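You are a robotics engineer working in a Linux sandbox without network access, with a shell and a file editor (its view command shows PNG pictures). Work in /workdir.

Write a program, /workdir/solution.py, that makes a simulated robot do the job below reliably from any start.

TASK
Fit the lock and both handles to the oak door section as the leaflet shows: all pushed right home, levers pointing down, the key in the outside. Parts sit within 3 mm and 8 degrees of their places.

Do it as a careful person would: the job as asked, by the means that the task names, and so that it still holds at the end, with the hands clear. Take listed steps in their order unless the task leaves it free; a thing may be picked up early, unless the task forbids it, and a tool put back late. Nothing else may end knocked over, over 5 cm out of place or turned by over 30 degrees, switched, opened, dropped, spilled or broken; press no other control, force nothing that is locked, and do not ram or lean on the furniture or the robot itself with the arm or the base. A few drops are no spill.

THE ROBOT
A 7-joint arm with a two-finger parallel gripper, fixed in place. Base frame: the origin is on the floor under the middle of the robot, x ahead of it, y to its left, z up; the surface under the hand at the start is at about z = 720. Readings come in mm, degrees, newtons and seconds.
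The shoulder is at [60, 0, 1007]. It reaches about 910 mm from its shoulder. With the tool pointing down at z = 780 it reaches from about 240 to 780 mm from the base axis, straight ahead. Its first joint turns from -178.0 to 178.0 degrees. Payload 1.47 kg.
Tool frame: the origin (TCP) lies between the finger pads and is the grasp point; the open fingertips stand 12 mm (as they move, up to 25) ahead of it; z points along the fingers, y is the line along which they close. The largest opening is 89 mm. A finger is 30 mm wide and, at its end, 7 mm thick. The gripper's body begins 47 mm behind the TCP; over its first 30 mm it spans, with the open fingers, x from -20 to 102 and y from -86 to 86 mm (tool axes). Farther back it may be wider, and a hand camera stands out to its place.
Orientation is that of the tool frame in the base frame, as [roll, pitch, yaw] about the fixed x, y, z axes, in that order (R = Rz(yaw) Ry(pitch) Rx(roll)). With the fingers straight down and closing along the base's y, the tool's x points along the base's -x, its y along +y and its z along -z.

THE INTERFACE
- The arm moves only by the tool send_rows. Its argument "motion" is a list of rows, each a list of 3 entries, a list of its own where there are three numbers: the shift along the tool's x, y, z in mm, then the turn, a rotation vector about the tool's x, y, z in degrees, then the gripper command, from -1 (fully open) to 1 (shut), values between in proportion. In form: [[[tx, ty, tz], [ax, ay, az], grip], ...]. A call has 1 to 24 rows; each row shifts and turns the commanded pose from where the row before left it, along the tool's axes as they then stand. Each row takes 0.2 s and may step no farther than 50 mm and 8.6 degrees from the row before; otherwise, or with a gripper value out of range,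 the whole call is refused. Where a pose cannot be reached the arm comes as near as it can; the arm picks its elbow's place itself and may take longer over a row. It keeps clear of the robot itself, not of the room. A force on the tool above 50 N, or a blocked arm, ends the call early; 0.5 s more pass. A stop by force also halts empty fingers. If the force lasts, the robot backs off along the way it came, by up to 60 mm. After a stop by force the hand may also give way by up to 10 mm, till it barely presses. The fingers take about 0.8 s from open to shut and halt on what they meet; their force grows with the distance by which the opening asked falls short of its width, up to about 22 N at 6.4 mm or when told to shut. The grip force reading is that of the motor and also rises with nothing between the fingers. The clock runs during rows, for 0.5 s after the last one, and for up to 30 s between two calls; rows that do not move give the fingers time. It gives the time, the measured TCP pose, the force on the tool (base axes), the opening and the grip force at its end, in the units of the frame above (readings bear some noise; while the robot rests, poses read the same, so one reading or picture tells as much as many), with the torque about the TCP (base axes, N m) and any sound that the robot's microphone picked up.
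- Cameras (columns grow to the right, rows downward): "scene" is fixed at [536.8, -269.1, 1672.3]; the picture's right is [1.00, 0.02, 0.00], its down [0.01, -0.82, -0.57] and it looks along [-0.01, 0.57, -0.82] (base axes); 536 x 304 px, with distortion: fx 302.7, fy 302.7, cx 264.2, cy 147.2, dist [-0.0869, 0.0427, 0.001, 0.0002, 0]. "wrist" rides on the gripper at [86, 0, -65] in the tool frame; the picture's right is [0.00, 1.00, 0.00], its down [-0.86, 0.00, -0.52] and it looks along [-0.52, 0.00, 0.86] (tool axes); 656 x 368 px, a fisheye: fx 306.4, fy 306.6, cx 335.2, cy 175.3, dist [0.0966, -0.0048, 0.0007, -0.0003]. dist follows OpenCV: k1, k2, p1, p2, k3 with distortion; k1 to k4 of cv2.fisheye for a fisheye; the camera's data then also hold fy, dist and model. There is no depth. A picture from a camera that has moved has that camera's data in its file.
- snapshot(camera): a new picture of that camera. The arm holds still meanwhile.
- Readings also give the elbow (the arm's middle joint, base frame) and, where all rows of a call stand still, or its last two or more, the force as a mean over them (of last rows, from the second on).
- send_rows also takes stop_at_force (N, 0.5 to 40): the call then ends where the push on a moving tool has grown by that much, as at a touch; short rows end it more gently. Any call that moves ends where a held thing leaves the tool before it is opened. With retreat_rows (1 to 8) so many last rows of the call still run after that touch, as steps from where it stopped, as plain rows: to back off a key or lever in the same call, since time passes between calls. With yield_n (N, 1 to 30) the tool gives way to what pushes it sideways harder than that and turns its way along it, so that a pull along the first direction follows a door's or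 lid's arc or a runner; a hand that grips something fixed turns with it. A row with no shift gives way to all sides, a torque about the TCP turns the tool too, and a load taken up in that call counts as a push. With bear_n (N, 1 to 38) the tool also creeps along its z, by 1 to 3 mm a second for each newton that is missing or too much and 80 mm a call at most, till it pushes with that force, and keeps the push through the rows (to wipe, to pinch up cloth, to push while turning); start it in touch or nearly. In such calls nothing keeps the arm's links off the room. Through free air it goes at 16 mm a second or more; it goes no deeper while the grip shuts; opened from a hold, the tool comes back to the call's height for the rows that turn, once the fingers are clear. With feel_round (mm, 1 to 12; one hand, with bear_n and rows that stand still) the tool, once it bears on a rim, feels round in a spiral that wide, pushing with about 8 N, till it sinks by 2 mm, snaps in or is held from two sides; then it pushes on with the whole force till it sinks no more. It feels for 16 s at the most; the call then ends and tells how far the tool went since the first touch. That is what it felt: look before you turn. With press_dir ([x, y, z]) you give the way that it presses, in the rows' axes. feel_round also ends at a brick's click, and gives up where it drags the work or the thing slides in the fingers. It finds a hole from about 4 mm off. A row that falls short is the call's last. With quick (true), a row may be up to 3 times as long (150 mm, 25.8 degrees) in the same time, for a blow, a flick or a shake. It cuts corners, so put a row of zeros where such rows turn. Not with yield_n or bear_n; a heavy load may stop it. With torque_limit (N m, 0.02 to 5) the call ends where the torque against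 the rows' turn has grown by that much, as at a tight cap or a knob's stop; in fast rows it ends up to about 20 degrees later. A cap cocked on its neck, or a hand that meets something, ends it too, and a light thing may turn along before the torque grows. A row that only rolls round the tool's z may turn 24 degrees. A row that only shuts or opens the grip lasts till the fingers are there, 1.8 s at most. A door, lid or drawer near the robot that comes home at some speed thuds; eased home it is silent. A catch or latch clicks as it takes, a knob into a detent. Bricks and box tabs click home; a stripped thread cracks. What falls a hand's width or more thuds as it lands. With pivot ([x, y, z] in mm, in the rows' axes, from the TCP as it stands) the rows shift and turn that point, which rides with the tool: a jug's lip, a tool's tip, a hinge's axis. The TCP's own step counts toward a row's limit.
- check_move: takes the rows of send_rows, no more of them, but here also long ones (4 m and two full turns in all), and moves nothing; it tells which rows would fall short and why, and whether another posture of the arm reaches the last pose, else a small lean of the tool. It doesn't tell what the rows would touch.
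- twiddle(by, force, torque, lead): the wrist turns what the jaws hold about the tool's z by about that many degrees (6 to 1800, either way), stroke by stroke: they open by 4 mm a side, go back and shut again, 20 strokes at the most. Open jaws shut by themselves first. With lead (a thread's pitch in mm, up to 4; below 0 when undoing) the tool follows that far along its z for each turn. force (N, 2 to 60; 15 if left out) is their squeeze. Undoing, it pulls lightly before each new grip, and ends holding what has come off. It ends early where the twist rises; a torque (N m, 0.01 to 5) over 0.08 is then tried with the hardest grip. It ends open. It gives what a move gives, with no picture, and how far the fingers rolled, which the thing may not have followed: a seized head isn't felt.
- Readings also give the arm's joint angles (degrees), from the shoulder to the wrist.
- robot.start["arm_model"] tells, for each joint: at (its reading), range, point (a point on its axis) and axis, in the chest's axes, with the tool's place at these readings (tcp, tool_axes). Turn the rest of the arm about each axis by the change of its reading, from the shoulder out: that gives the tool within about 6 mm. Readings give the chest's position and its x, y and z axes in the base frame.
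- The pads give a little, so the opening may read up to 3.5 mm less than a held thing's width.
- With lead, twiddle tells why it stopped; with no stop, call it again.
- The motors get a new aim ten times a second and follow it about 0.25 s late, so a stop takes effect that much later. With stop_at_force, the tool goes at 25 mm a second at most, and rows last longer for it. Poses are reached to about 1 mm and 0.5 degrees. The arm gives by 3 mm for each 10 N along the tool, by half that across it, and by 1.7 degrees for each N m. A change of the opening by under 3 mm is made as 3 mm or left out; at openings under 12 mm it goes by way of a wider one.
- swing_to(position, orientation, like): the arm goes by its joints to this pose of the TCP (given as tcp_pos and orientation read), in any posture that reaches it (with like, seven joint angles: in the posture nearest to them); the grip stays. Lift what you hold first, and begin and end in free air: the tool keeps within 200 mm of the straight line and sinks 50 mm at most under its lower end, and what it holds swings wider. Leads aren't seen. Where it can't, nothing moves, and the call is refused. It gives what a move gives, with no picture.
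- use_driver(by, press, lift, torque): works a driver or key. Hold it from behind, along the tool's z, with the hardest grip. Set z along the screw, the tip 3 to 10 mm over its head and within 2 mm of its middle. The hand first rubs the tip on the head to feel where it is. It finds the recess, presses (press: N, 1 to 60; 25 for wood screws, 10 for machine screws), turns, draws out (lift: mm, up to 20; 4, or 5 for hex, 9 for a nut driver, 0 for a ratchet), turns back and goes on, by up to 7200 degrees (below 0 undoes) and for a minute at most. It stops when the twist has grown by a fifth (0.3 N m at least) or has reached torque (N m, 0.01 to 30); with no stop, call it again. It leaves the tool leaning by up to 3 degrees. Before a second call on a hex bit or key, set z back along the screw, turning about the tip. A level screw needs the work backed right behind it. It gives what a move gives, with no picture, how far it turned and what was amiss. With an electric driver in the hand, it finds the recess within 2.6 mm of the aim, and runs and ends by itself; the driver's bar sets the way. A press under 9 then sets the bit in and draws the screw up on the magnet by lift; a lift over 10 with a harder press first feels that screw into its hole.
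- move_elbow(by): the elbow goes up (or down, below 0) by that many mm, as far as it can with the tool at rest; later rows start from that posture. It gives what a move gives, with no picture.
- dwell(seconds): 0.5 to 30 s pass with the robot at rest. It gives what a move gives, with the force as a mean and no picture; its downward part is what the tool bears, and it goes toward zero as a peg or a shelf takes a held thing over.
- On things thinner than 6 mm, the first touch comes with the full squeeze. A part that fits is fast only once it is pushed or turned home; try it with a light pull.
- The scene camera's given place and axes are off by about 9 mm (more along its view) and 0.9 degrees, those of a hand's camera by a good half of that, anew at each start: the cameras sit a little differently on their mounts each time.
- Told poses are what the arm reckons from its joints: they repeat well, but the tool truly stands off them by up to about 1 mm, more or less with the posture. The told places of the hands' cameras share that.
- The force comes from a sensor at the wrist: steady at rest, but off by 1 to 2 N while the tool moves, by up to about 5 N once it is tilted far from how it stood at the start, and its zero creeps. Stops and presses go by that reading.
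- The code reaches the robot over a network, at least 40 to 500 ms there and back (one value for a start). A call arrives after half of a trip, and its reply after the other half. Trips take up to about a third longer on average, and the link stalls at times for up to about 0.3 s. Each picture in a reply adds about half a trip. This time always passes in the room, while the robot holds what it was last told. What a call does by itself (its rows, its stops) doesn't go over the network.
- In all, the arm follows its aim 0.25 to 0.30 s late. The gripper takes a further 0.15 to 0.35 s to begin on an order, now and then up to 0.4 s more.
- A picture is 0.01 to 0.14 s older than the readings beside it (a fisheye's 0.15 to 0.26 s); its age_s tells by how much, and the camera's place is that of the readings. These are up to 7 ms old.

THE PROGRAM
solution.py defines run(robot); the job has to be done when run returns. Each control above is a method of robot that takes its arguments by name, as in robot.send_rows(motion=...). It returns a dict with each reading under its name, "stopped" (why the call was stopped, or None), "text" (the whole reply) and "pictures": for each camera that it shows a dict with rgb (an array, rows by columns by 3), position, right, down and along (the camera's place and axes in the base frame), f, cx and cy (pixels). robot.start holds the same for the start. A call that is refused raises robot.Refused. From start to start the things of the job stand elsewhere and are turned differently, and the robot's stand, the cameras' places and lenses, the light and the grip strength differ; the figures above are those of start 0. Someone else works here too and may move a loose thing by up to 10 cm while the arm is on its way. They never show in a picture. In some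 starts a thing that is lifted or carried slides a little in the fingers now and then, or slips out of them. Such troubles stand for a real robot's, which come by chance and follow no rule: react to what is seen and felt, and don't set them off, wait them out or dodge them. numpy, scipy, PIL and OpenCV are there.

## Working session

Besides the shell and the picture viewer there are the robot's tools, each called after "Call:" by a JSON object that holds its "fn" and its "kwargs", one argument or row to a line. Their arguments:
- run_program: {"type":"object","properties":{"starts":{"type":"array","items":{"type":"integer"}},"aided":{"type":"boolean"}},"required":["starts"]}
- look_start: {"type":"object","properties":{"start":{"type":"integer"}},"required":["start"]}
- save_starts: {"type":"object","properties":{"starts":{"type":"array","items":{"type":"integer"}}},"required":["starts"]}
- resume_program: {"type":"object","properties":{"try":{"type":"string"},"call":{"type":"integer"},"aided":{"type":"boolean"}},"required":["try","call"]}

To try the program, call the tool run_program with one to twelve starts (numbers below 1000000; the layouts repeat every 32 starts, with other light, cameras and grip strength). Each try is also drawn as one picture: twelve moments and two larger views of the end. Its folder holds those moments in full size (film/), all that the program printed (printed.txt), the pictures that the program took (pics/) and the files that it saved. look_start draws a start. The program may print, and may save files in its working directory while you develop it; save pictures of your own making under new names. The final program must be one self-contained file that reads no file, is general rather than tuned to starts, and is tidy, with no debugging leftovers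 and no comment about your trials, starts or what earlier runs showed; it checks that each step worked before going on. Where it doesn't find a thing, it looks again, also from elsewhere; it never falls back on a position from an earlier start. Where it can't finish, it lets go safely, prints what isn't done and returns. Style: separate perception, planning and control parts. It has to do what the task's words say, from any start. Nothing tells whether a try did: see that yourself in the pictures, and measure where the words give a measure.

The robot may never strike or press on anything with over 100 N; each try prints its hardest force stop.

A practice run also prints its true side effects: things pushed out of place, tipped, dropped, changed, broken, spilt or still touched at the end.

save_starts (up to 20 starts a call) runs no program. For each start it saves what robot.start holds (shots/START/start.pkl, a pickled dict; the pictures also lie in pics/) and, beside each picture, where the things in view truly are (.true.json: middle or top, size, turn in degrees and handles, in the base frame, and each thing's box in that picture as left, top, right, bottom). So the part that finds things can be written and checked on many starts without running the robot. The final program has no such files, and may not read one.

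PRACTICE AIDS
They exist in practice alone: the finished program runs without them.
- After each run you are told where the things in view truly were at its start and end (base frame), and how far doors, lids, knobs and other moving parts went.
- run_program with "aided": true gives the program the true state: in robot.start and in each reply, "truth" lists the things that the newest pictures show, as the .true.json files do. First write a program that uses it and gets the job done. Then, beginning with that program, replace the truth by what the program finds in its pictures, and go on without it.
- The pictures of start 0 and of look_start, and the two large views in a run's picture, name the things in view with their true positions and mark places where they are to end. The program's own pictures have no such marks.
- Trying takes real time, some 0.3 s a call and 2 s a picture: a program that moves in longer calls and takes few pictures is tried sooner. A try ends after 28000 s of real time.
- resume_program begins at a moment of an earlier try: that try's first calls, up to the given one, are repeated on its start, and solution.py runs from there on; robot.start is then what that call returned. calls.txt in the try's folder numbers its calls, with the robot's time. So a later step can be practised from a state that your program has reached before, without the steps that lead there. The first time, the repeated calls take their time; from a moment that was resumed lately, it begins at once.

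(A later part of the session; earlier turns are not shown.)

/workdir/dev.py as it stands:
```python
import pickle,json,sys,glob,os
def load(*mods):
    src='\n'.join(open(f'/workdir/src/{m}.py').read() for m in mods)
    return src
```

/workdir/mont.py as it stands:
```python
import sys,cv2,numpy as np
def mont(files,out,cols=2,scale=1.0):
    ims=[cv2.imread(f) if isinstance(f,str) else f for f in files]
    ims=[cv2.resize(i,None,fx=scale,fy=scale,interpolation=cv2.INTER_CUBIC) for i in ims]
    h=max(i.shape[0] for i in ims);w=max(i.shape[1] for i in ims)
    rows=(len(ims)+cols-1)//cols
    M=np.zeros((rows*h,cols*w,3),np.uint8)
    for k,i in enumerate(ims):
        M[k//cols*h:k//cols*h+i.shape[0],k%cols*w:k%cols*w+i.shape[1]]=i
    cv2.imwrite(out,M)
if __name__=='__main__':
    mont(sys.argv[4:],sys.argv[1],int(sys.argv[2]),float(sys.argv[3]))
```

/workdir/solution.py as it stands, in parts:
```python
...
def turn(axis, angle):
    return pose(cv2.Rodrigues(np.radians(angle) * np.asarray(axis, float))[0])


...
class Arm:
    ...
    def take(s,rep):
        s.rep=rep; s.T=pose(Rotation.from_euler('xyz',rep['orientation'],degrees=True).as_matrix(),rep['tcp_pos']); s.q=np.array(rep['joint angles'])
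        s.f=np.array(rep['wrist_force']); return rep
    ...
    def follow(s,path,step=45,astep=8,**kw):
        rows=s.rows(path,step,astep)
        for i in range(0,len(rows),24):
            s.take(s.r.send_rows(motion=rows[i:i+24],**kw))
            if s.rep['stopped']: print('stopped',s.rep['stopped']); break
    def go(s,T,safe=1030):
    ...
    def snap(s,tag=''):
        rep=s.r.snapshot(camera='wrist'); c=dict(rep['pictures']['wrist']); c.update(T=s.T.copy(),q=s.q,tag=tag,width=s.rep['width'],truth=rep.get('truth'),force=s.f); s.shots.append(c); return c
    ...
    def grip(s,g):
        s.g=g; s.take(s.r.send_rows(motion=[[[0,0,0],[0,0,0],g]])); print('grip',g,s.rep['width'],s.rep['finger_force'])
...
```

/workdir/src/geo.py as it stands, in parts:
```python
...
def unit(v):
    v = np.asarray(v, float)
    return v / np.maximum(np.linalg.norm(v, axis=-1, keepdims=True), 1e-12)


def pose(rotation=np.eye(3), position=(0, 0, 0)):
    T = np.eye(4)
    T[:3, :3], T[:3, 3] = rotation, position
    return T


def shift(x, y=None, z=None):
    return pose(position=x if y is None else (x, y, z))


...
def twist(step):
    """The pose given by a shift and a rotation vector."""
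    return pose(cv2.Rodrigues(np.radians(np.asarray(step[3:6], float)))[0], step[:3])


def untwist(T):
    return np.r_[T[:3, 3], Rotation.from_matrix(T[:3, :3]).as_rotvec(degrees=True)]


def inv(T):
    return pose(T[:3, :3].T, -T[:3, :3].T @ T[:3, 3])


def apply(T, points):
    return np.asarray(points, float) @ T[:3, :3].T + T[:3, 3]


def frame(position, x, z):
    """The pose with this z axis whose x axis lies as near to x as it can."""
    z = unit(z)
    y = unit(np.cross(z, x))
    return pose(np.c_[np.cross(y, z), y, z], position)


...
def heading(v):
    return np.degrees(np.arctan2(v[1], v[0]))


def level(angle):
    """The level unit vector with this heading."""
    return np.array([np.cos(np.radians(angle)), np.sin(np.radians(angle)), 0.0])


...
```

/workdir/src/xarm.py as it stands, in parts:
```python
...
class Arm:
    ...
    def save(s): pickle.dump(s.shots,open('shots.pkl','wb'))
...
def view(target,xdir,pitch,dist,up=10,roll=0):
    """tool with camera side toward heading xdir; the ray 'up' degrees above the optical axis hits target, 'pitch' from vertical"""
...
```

```bash
cd /workdir; ls runs; cat runs/*_start0/printed.txt | tail -40 | cut -c1-150
```

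```text
002_start1
004_start0
005_start0
to [714.  85. 915.]
move err [0.1 0.  0. ] [0. 0. 0.] [  -3.   28.   47.   81.  -22.   67. -176.] []
move err [-56.7 124.1   8.8] [ 0.  13.7  0. ] [ -10.   72.  111.   51.  -88.  118. -175.] []
move err [-55.9 120.1 111.3] [ 0.3 13.2 -0.5] [ -11.   72.  111.   51.  -88.  118. -175.] []
to [314. 563. 924.]
move err [ 0.  -0.1  0.1] [0. 0. 0.] [ -11.   72.  111.   51.  -88.  118. -175.] []
move err [ 13.2 -16.9   0.9] [-0.1  0.8  0.1] [  51.   66.   95.   19.  -78.  126. -144.] []
move err [ 0.1 -0.4  0.6] [ 0.1 -0.   0.1] [  34.   75.   94.   50.  -70.  112. -130.] []
go [ 452.  349. 1047.] [0.5 0.3] [ 56.   9. -10.  94. -10.  78.  93.] [ 46.   9.  -0.  94. -11.  78.  93.]
go [ 498.  303. 1047.] [0.6 0.4] [ 45.  14. -19.  86.  18.  85.  68.] [29. 14.  0. 87. 13. 84. 71.]
go [540. 262. 978.] [0.6 0.1] [ 32.  26. -19.  84.  32.  89.  53.] [18. 25.  0. 84. 25. 86. 57.]
go [562. 240. 931.] [1.  0.4] [ 15.  46. -13.  67.  48. 107.  46.] [  8.  45.  -0.  68.  41. 103.  49.]
go [531. 320. 914.] [0.9 0.2] [ 27.  40. -14.  78.  49.  94.  48.] [17. 39. -0. 78. 42. 91. 52.]
go [482. 270. 914.] [0.9 0.4] [ 26.  28. -14.  96.  45.  91.  42.] [14. 27.  0. 97. 40. 87. 45.]
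go [510. 207. 974.] [0.6 0.2] [ 30.   4. -20. 116.  39.  66.  71.] [ 11.   4.   0. 116.  38.  65.  72.]
go [660.  64. 799.] [1.4 0.4] [ 25.  38. -22.  95.  16.  49.  39.] [ 6. 36. -0. 95. -1. 48. 49.]
go [689.  37. 826.] [1.2 0.2] [  3.  62. -14.  46.  27.  94.  34.] [-2. 61.  0. 46. 15. 92. 38.]
go [733. 130. 804.] [1.1 0.4] [ 32.  57. -32.  65.  18.  62.  76.] [ 14.  53.  -0.  65. -13.  61.  90.]
go [750.  83. 833.] [1.4 0.3] [ 16.  50. -24.  72.  48.  60.  86.] [ 1. 47.  0. 75. 28. 53. 95.]
go [740.  96. 847.] [0.9 0.4] [  20.   43.   -9.   80.  -21.   49. -103.] [ 14.  42.  -0.  80. -28.  50. -99.]
no ik [679. 119. 843.]
go [668. 131. 843.] [1.2 0.4] [ 24.  32.  -7.  99. -27.  44. -93.] [ 18.  32.  -0.  98. -32.  45. -90.]
no ik [775. 155. 861.]
go [676.  66. 984.] [1.  0.4] [ 33.  36. -41.  72.  22.  80. 114.] [  6.  31.  -0.  72.  -1.  78. 127.]
no ik [662.  85. 984.]
go [440. 197. 846.] [0.8 0.3] [ 62.   4. -30. 135. -13.  43. 102.] [ 32.   3.  -0. 135. -16.  43. 104.]
go [453. 129. 847.] [1.2 0.3] [ 76.  -7. -65. 146.  32.  33.  84.] [ 11.  -3.  -0. 145.  40.  36.  78.]
go [503. 242. 842.] [0.8 0.3] [ 66.  24. -44. 114.  31.  55.  50.] [ 26.  18.   0. 116.  11.  50.  63.]
go [300. 197. 964.] [0.7 0.6] [  85.  -76.  -36.  172.  -71.   64. -114.] [  44.  -65.   -0.  178.  -22.   32. -146.]
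go [ 498.  303. 1047.] [0.3 0.3] [ 156.  -28. -109.   87.  -15.   84.  -90.] [  30.   13.    0.   88.   11.   82. -107.]
go [410. 390. 978.] [0.4 0.1] [ 58.  15.   3.  99. -30.  76. -65.] [ 60.  14.  -0.  99. -29.  76. -66.]
go [398. 402. 933.] [0.9 0.2] [ 67.  26.   2.  96. -46.  86. -50.] [ 69.  26.  -0.  97. -46.  85. -51.]
go [399. 366. 842.] [0.6 0.2] [  44.   13.    6.  125.  -14.   39. -110.] [  50.   13.   -0.  125.  -12.   39. -111.]
go [232. 330. 847.] [1.2 0.1] [ 48. -12.  12. 154.  19.  31. -55.] [ 60. -12.  -0. 154.  14.  30. -52.]
go [257. 336. 855.] [0.8 0.3] [ 26.  -5.  24. 144.  38.  45.  66.] [ 50.  -5.   0. 145.  35.  44.  68.]
go [340. 598. 917.] [1.8 0.6] [ 39.  40.  34.  77. -13.  62. -52.] [ 62.  36.   0.  77.  11.  62. -65.]
go [355. 574. 907.] [0.3 0.6] [46. 30. 12. 93. 27. 49. 98.] [55. 30.  0. 92. 35. 51. 93.]
no ik [295. 670. 912.]
go [295. 573. 984.] [0.5 0.2] [ 41.  36.  40.  72. -22.  80. -91.] [  67.   30.    0.   73.    1.   77. -103.]
go [318. 540. 984.] [0.2 0.3] [ 66.  26.  -2.  79.   1.  76. 164.] [ 65.  26.  -0.  79.  -0.  76. 165.]
```

```bash
cd /workdir; cat > show.py <<'E'
import sys,pickle,cv2,numpy as np
from mont import mont
def sheet(run,idx,out,cols=2,scale=1.4,crop=None):
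    S=pickle.load(open(f'runs/{run}/shots.pkl','rb'))
    ims=[]
    for i in idx:
        im=np.ascontiguousarray(S[i]['rgb'][:,:,::-1])
        if crop: im=np.ascontiguousarray(im[crop[1]:crop[3],crop[0]:crop[2]])
        im=cv2.resize(im,None,fx=scale,fy=scale,interpolation=cv2.INTER_CUBIC)
        cv2.putText(im,f"{i} {S[i].get('tag','')}",(5,18),0,0.6,(0,255,255),2); ims.append(im)
    mont(ims,out,cols,1)
if __name__=='__main__':
    a=sys.argv
    sheet(a[1],eval(a[2]),a[3],int(a[4]),float(a[5]),eval(a[6]) if len(a)>6 else None)
E
python3 show.py 005_start0 "[0,2,3,4,5,6]" v/a.png 2 1.3; python3 show.py 005_start0 "[7,8,9,10,11,12,14,15,16]" v/b.png 3 2 "(185,20,485,260)"
```

```text
(no output)
```

View /workdir/v/a.png

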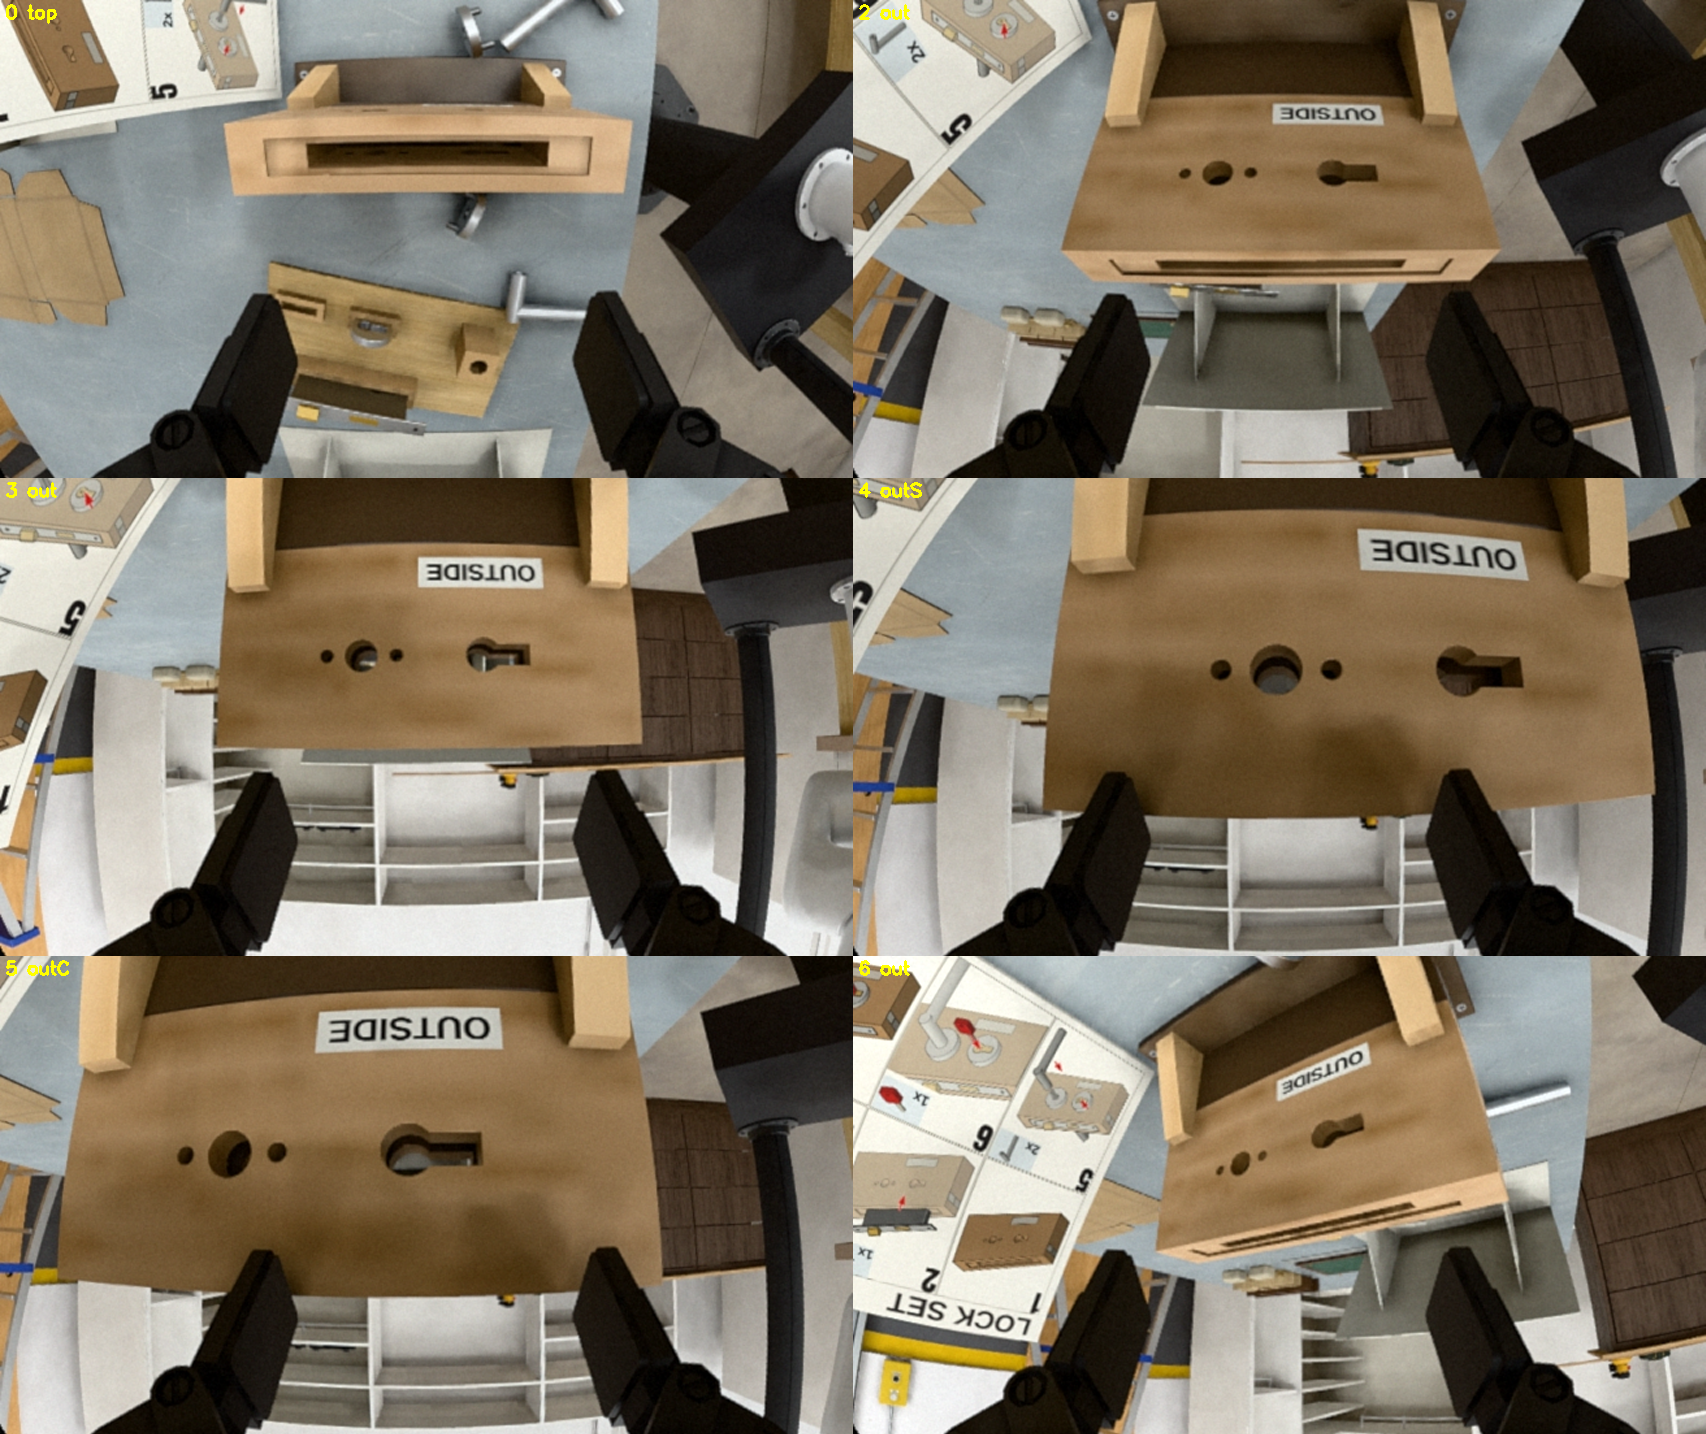

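View /workdir/v/b.png

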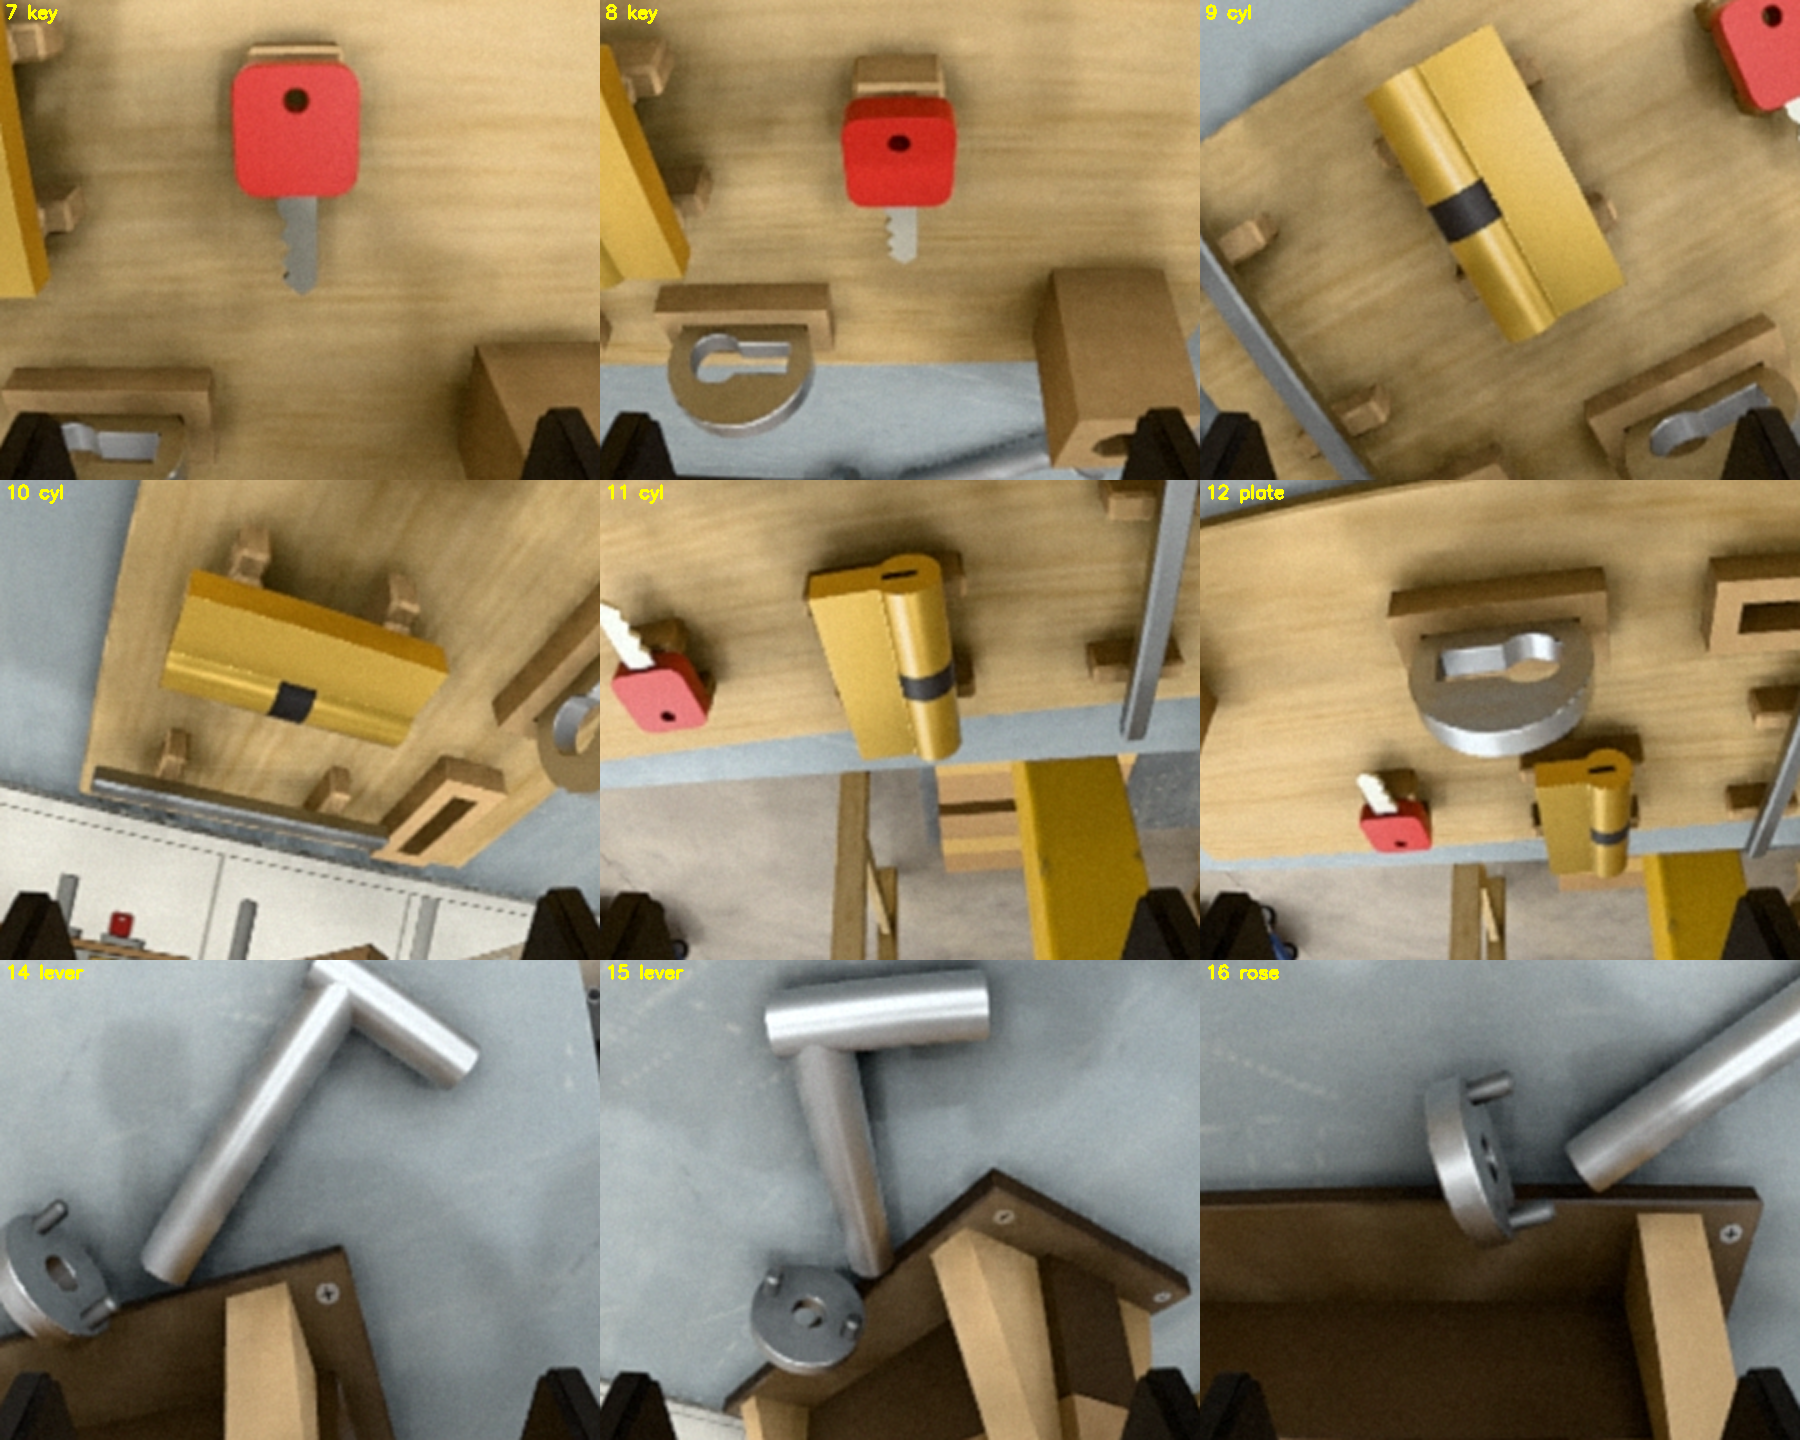

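```bash
cd /workdir; python3 show.py 005_start0 "[13,17,20,22,24,25,26,27]" v/a.png 2 1.25
```

```text
(no output)
```

View /workdir/v/a.png

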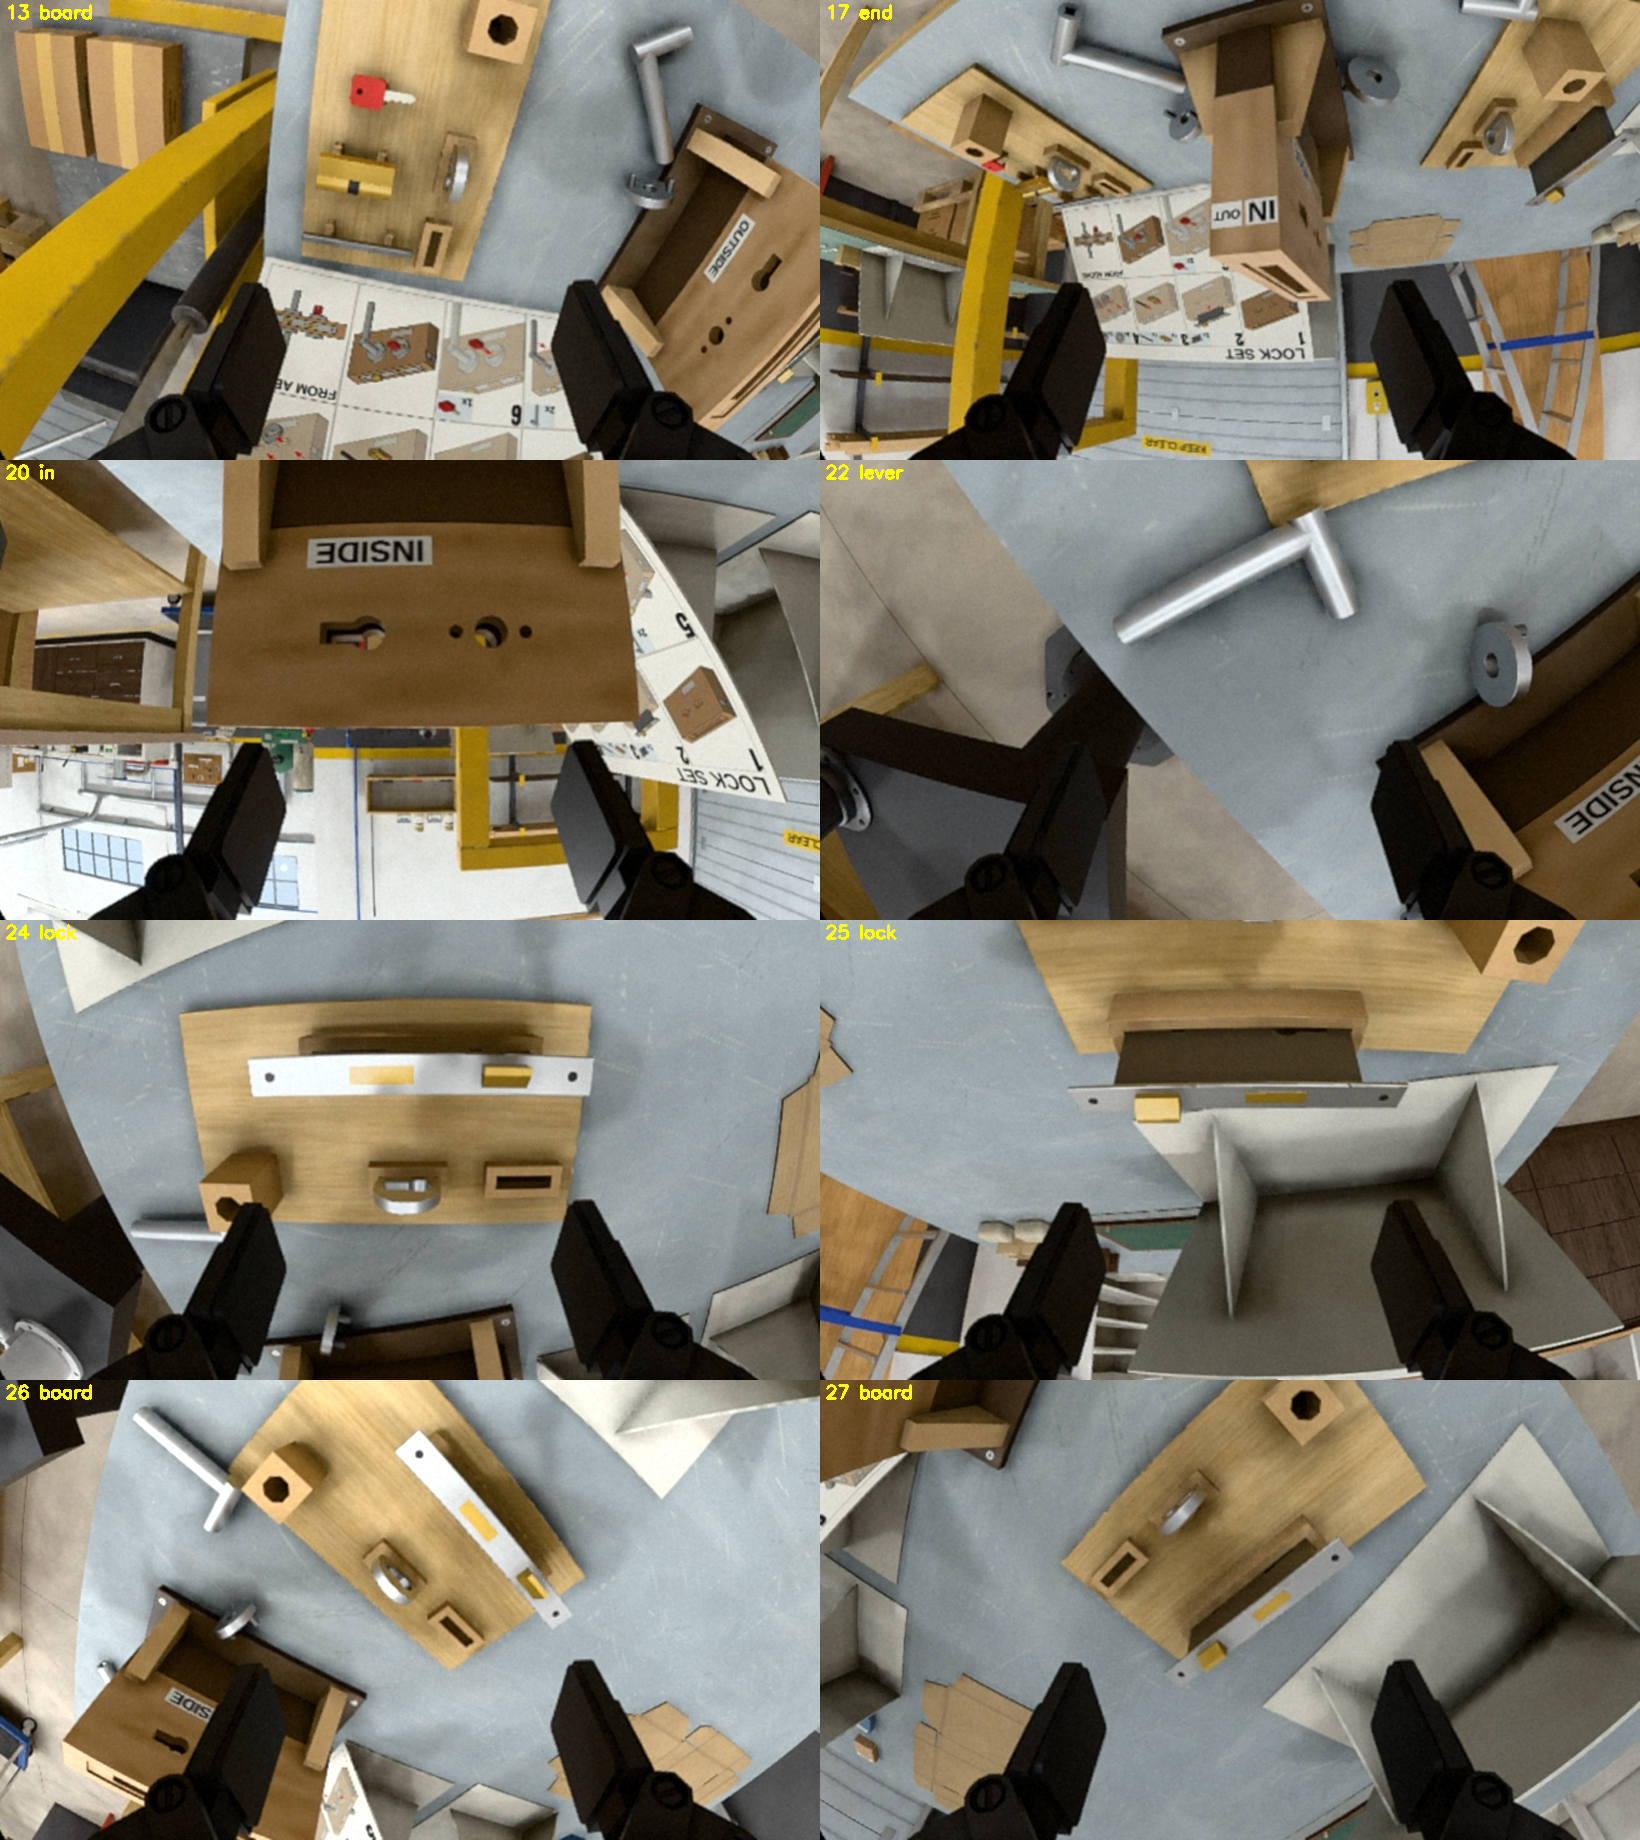

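```bash
cd /workdir; cat > src/shape.py <<'E'
# =============================================================================
# Shapes: convex solids, with the edges that a camera sees on them
# =============================================================================

ALONG_X = pose(np.c_[Y, Z, X])      # a sketch in (y, z), drawn out along x
ALONG_Y = pose(np.c_[Z, X, Y])      # a sketch in (z, x), drawn out along y
ALONG_Z = np.eye(4)                 # a sketch in (x, y), drawn out along z


def rectangle(a0, a1, b0, b1):
    return np.array([[a0, b0], [a1, b0], [a1, b1], [a0, b1]], float)


def arc(centre, radius, start=0.0, end=360.0, count=25):
    angles = np.radians(np.linspace(start, end, count))
    return np.array(centre) + radius * np.c_[np.cos(angles), np.sin(angles)]


def lift(sketch, height, plane):
    return apply(plane, np.c_[sketch, np.full(len(sketch), float(height))])


class Shape:
    """Solids (each a set of half spaces), sample points on edges, and round rods."""

    def __init__(self, spacing):
        self.spacing = spacing
        self.solids, self.corners, self.rods = [], [], []
        self.points, self.tangents = np.zeros((0, 3)), np.zeros((0, 3))

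    def line(self, corners, closed=False, spacing=None):
        """An edge through these corners."""
        corners = np.array(corners, float)
        corners = np.r_[corners, corners[:1]] if closed else corners
        steps = np.diff(corners, axis=0)
        run = np.r_[0, np.cumsum(np.linalg.norm(steps, axis=1))]
        count = max(1, round(run[-1] / (spacing or self.spacing)))
        at = (np.arange(count) + 0.5) / count * run[-1]
        piece = np.searchsorted(run, at) - 1
        tangents = unit(steps[piece])
        self.points = np.r_[self.points, corners[piece] + tangents * (at - run[piece])[:, None]]
        self.tangents = np.r_[self.tangents, tangents]
        return self

    def mark(self, sketch, height, plane=ALONG_Z, closed=True, spacing=None):
        """An outline on a face."""
        return self.line(lift(sketch, height, plane), closed, spacing)

    def prism(self, sketch, low, high, plane=ALONG_Z, edges=True):
        """A convex outline drawn out from low to high."""
        sketch = np.array(sketch, float)
        sides = unit(np.roll(sketch, -1, 0) - sketch) @ np.array([[0.0, -1], [1, 0]])
        sides *= np.sign(np.sum(sides * (sketch - sketch.mean(0)), 1))[:, None]
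        normals = np.r_[np.c_[sides, np.zeros(len(sides))], [-Z, Z]] @ plane[:3, :3].T
        bottom, top = lift(sketch, low, plane), lift(sketch, high, plane)
        self.solids.append(np.c_[normals, -np.sum(normals * np.r_[bottom, bottom[:1], top[:1]], 1)])
        self.corners.append(np.r_[bottom, top])
        for k in range(len(sketch) if edges else 0):
            for ends in ((bottom[k - 1], bottom[k]), (top[k - 1], top[k]), (bottom[k], top[k])):
                self.line(ends)
        return self

    def box(self, x0, x1, y0, y1, z0, z1, edges=True):
        return self.prism(rectangle(*sorted((x0, x1)), *sorted((y0, y1))), *sorted((z0, z1)), edges=edges)

    def rod(self, centre, radius, low, high, plane, rims=(True, True)):
        """A round rod; its sides' edges depend on the view."""
        self.prism(arc(centre, radius, count=17)[:-1], low, high, plane, edges=False)
        for height, shown in zip((low, high), rims):
            if shown:
                self.mark(arc(centre, radius, count=49), height, plane, closed=False)
        self.rods.append((plane @ shift(*centre, 0), radius, low, high))
        return self

    def edges(self, eye):
        """Edge points and their tangents for an eye at this place."""
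        points, tangents = [self.points], [self.tangents]
        for plane, radius, low, high in self.rods:
            local = apply(inv(plane), eye)
            spread = np.degrees(np.arccos(min(1.0, radius / max(np.hypot(*local[:2]), 1e-6))))
            count = max(2, round((high - low) / self.spacing))
            heights = low + (np.arange(count) + 0.5) / count * (high - low)
            for side in (-spread, spread):
                points.append(apply(plane, radius * level(heading(local) + side) + np.outer(heights, Z)))
                tangents.append(np.tile(plane[:3, 2], (count, 1)))
        return np.concatenate(points), np.concatenate(tangents)

    def hides(self, eye, points, slack=0.25):
        """Which of the points lie behind a solid, seen from the eye."""
        hidden = np.zeros(len(points), bool)
        rays = points - eye
        lengths = np.linalg.norm(rays, axis=1)
        for planes, corners in zip(self.solids, self.corners):
            centre = corners.mean(0)
            off_ray = np.linalg.norm(np.cross(rays, centre - eye), axis=1)
            near = np.flatnonzero(off_ray < lengths * np.linalg.norm(corners - centre, axis=1).max())
            if len(near):
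                rate = rays[near] @ planes[:, :3].T
                with np.errstate(divide="ignore", invalid="ignore"):
                    at = -(planes[:, :3] @ eye + planes[:, 3] + slack) / rate
                enter = np.where(rate < 0, at, 0).max(1)
                leave = np.where(rate >= 0, at, 1).min(1)
                hidden[near] |= enter < leave
        return hidden

    def distance(self, points):
        """How far the points are from the solids at least; below zero inside."""
        return np.min([(points @ planes[:, :3].T + planes[:, 3]).max(-1) for planes in self.solids], 0)


class Thing:
    """A shape at a pose."""

    def __init__(self, name, shape, T):
        self.name, self.shape, self.T = name, shape, T

    @property
    def position(self):
        return self.T[:3, 3]

    def moved(self, T):
        return Thing(self.name, self.shape, T)
E
cat > src/cam.py <<'E'
# =============================================================================
# Perception: pictures, and fitting shapes to the edges in them
# =============================================================================

class Mount:
    """Where the hand camera sits in the tool frame; fits correct it."""

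    def __init__(self, T):
        self.T = T


class Picture:
    """A picture of the hand camera, with the tool's pose and opening at that moment."""

    def __init__(self, data, tool, width, mount):
        self.rgb, self.tool, self.width, self.mount = data["rgb"], tool, width, mount
        self.focal, self.centre = np.array([data["f"], data["fy"]]), np.array([data["cx"], data["cy"]])
        self.distortion = np.array(data["dist"], float)
        self.size = np.array(self.rgb.shape[1::-1])
        rgb = self.rgb.astype(np.float32)
        rgb *= 120 / np.median(rgb)
        opponent = np.array([[0.33, 0.34, 0.33], [0.8, -0.8, 0], [0.45, 0.45, -0.9]], np.float32)
        self.tones = cv2.GaussianBlur(rgb @ opponent.T, (0, 0), 0.6)

    @property
    def camera(self):
        return self.tool @ self.mount.T

    def pixels(self, local):
        """Pixels of points that are given in the camera's frame."""
        off_axis = np.hypot(local[..., 0], local[..., 1]) + 1e-9
        angle = np.arctan2(off_axis, local[..., 2])
        radius = angle * np.polyval(np.r_[self.distortion[::-1], 1].astype(angle.dtype), angle * angle)
        return local[..., :2] * (radius / off_axis)[..., None] * self.focal + self.centre

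    def project(self, points):
        return self.pixels(apply(inv(self.camera), points))

    def inside(self, pixels, margin=3):
        return np.all((pixels >= margin) & (pixels <= self.size - 1 - margin), -1)

    def sample(self, image, pixels):
        pixels = np.asarray(pixels, np.float32)
        return cv2.remap(image, pixels[..., 0], pixels[..., 1], cv2.INTER_LINEAR, borderMode=cv2.BORDER_REPLICATE)

    def visible(self, points, things):
        """Which points are in the picture, with neither the hand nor one of the things before them."""
        seen = self.inside(self.project(points))
        for thing in things:
            local = inv(thing.T)
            index = np.flatnonzero(seen)
            seen[index] = ~thing.shape.hides(apply(local, self.camera[:3, 3]), apply(local, points[index]))
        return seen


class Edges:
    """A thing's visible edge points in one picture, each with the steps in tone across it."""

    def __init__(self, picture, thing, others, reach):
        self.picture, self.thing = picture, thing
        points, tangents = thing.shape.edges(apply(inv(thing.T), picture.camera[:3, 3]))
        seen = picture.visible(apply(thing.T, points), [thing] + others)
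        pixels = picture.project(apply(thing.T, points))
        along = picture.project(apply(thing.T, points + tangents)) - pixels
        seen &= np.linalg.norm(along, axis=1) > 0.15
        self.index = np.flatnonzero(seen)
        self.points, self.origin, along = points[seen], pixels[seen], unit(along[seen])
        self.normals = along @ np.array([[0.0, 1], [-1, 0]])
        self.offsets, self.strengths = np.zeros((2, len(self.points), 4))
        if len(self.points):
            self.find_steps(along, reach)

    def find_steps(self, along, reach):
        across = np.arange(-reach - 1.5, reach + 1.6, 0.5)
        lines = self.origin[:, None] + across[:, None] * self.normals[:, None]
        profile = sum(self.picture.sample(self.picture.tones, lines + k * along[:, None]) for k in (-1.3, 0, 1.3)) / 3
        step = np.linalg.norm(profile[:, 2:] - profile[:, :-2], axis=2) / np.sqrt(np.abs(profile[:, 1:-1, 0]) / 120 + 0.15)
        before, at, after = step[:, :-2], step[:, 1:-1], step[:, 2:]
        peaks = np.where((at > before) & (at >= after) & (at > 3.0), at, 0)
        place = across[2:-2] + 0.25 * (before - after) / np.minimum(before - 2 * at + after, -1e-6)
        best = np.argsort(-peaks, 1)[:, :4]
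        self.offsets = np.take_along_axis(place, best, 1).clip(-reach - 1, reach + 1)
        self.strengths = np.take_along_axis(peaks, best, 1)

    def misses(self, spread):
        """Each point's way in pixels to its likeliest step, and the trust in that step."""
        moved = np.sum((self.picture.project(apply(self.thing.T, self.points)) - self.origin) * self.normals, 1)
        ways = self.offsets - moved[:, None]
        trust = self.strengths ** 2 / (self.strengths ** 2 + 8.0 ** 2) * np.exp(-0.5 * (ways / spread) ** 2)
        best = np.argmax(trust * self.strengths ** 0.5, 1)[:, None]
        return np.take_along_axis(ways, best, 1)[:, 0], np.take_along_axis(trust, best, 1)[:, 0]

    def slopes(self):
        """How the points move across their edges with a twist of the thing, and of the camera."""
        to_camera = inv(self.picture.camera) @ self.thing.T
        local = apply(to_camera, self.points)
        rate = np.sum((self.picture.pixels(local[:, None] + 0.01 * np.eye(3)) - self.picture.pixels(local)[:, None])
                      * self.normals[:, None], 2) / 0.01
        own = rate @ to_camera[:3, :3]
        return np.c_[own, np.radians(np.cross(self.points, own))], -np.c_[rate, np.radians(np.cross(local, rate))]
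E
cat > t2.py <<'E'
from dev import *
exec(load('geo','shape','cam'))
S=pickle.load(open('runs/005_start0/shots.pkl','rb'))
M=np.array([untwist(inv(s['T'])@pose(np.c_[s['right'],s['down'],s['along']],s['position'])) for s in S]);print(M.mean(0),M.std(0))
mount=Mount(twist(M.mean(0)))
P=[Picture(s,s['T'],s['width'],mount) for s in S]
# SIFT bundle adjustment for the mount
sift=cv2.SIFT_create(contrastThreshold=0.015)
F=[]
for p in P:
    g=cv2.resize(cv2.cvtColor(p.rgb,cv2.COLOR_RGB2GRAY),None,fx=1,fy=1)
    k,d=sift.detectAndCompute(g,None); uv=np.array([x.pt for x in k])-0.25
    K_=np.array([[p.focal[0],0,p.centre[0]],[0,p.focal[1],p.centre[1]],[0,0,1]])
    n=cv2.fisheye.undistortPoints(uv[None],K_,p.distortion)[0]
    F.append((uv,unit(np.c_[n,np.ones(len(n))]),d))
bf=cv2.BFMatcher(); pairs=[]
for i in range(len(P)):
    for j in range(i):
        m=[a for a,b in bf.knnMatch(F[i][2],F[j][2],k=2) if a.distance<0.75*b.distance]
        for a in m:
            if np.linalg.norm(F[i][0][a.queryIdx]-F[j][0][a.trainIdx])>4: pairs.append((i,j,*F[i][1][a.queryIdx],*F[j][1][a.trainIdx]))
pairs=np.array(pairs);I,J=pairs[:,0].astype(int),pairs[:,1].astype(int)
def res(x):
    C=np.array([p.tool@mount.T@twist(x) for p in P])
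    a=np.einsum('nij,nj->ni',C[I,:3,:3],pairs[:,2:5]);b=np.einsum('nij,nj->ni',C[J,:3,:3],pairs[:,5:8]);t=unit(C[I,:3,3]-C[J,:3,3])
    e=np.sum(np.cross(a,b)*t,1);return 306*e/np.sqrt(np.sum(np.cross(a,t)**2+np.cross(b,t)**2,1))
from scipy.optimize import least_squares
x=np.zeros(6)
for sc in (5,2,1,0.5):
    x=least_squares(res,x,loss='cauchy',f_scale=sc).x; r=res(x); print(x.round(2),len(r),(abs(r)<1).sum(),np.median(abs(r[abs(r)<3])))
np.save('mount0.npy',mount.T@twist(x)); print(mount.T@twist(x))
E
python3 t2.py
```

```text
[ 8.64414904e+01  4.38789927e-03 -6.42090130e+01 -2.43803310e+01
 -2.43728096e+01  8.75762945e+01] [0.53069023 0.29350448 0.39914103 0.07760826 0.05074283 0.05196285]
[ 0.62 -0.88 -6.58 -1.11  0.02  0.43] 20255 3145 0.6234367472575626
[ 0.82  2.47 -6.26 -0.66  0.01  0.48] 20255 3757 0.3607831035827544
[ 0.9   3.02 -6.29 -0.58  0.01  0.48] 20255 3778 0.34332575436039947
[ 1.01  3.2  -6.31 -0.56 -0.    0.48] 20255 3781 0.34060774874904065
[[-7.06266579e-03 -8.51122617e-01 -5.24919431e-01  8.69609291e+01]
 [ 9.99965377e-01 -8.32124300e-03  3.80570096e-05  1.01480850e+00]
 [-4.40037332e-03 -5.24900988e-01  8.51151919e-01 -7.12703158e+01]
 [ 0.00000000e+00  0.00000000e+00  0.00000000e+00  1.00000000e+00]]
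```

```bash
cd /workdir; cat >> t2.py <<'E'
C0=[pose(np.c_[s['right'],s['down'],s['along']],s['position']) for s in S]
for p,c in zip(P,C0): p.tool=c@inv(mount.T)
for sc in (1,0.5):
    x=least_squares(res,x,loss='cauchy',f_scale=sc).x; r=res(x); print(x.round(2),len(r),(abs(r)<1).sum(),np.median(abs(r[abs(r)<3])))
np.save('corr0.npy',x)
print(np.round(M[:,:3]-M[:,:3].mean(0),1).T)
E
python3 t2.py | tail -9
```

```text
 [ 0.00000000e+00  0.00000000e+00  0.00000000e+00  1.00000000e+00]]
[ 1.33  2.71 -5.45 -0.53 -0.03  0.54] 20255 3575 0.4359276223401946
[ 1.25  2.77 -5.43 -0.51 -0.02  0.54] 20255 3577 0.4345768641295795
[[-0.8 -0.5 -0.2  0.2  0.5 -0.6 -0.  -0.3 -0.6 -0.6  0.   1.7  1.  -0.3
  -0.6 -0.4 -0.2  0.2  0.4  0.4  0.5  0.1  0.3 -0.1  0.1  0.2  0.2 -0.4]
 [-0.3  0.  -0.3 -0.1  0.2 -0.5 -0.2 -0.4  0.2 -0.2  0.3 -0.5 -0.1  0.2
  -0.1  0.2 -0.3  0.5  0.3  0.1  0.1 -0.3  0.  -0.1  0.5  0.1  0.4  0.4]
 [ 0.2 -0.   0.3  0.7  0.4 -0.4  0.  -0.  -1.4 -0.4 -0.1  0.5  0.2 -0.1
  -0.1  0.4 -0.1 -0.  -0.3 -0.4 -0.2  0.5 -0.   0.5  0.2 -0.1 -0.1 -0.2]]
```

```bash
cd /workdir; cat > src/x2.py <<'E'
def run(robot):
    a=Arm(robot)
    def rel(c): return np.round(untwist(inv(a.T)@pose(np.c_[c['right'],c['down'],c['along']],c['position'])),2)
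    T=frame((450,0,1000),level(-90),-Z)
    a.go(T,safe=1000); print(a.rep['text'])
    for k in range(4):
        a.take(robot.dwell(seconds=0.5)); print(a.rep['clock'],np.round(untwist(inv(T)@a.T),2),a.q,a.f)
    for k in range(2): print(rel(a.snap('still')))
    for d in ([30,0,0],[0,30,0],[0,0,-30],[1,0,0],[0.5,0,0],[0,0.5,0],[-60,-30,30]):
        T=a.T@shift(d); a.follow([T]); print(d,a.rep['clock'],np.round(untwist(inv(T)@a.T),2),a.f)
        a.take(robot.dwell(seconds=0.5)); print('   ',a.rep['clock'],np.round(untwist(inv(T)@a.T),2),a.f)
        a.take(robot.dwell(seconds=0.5)); print('   ',a.rep['clock'],np.round(untwist(inv(T)@a.T),2),a.f, rel(a.snap('still'))[:3])
    # fingers against the table
    a.go(frame((200,200,850),level(-45),-Z)@turn(Y,0),safe=1000)
    a.go(view((560,650,720),-45,0,200,up=-15),safe=1000)
    for g in (-1,-0.6,-0.3,0,0.3,0.6,0.8,1,-1):
        a.grip(g); a.take(robot.dwell(seconds=1)); print(a.rep['width'],a.rep['finger_force']); a.snap('finger')
    sc=robot.start['pictures']['scene']; scenes=[]
    for g in (-1,0.5):
      a.grip(g)
      for xd in (-90,0,90):
        for roll in (-34,):
            T=frame((530,-130,1380),level(xd),-Z); T[:3,:3]=turn(X,-55)[:3,:3]@T[:3,:3]
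            T=frame((560,-100,1430),[[0,-1,0],[0,0,1],[0,1,0]][(xd+90)//90],X)
            T[:3,:3]=turn(X,35)[:3,:3]@T[:3,:3]
            T=T@shift(0,0,50)
            if a.go(T,safe=1300):
                a.take(robot.dwell(seconds=0.5)); c=dict(robot.snapshot(camera='scene')['pictures']['scene']); c.update(T=a.T,tag='scene',width=a.rep['width']); a.shots.append(c)
    a.save()
E
cat src/{geo,kin,xarm,x2}.py > solution.py
```

```text
(no output)
```

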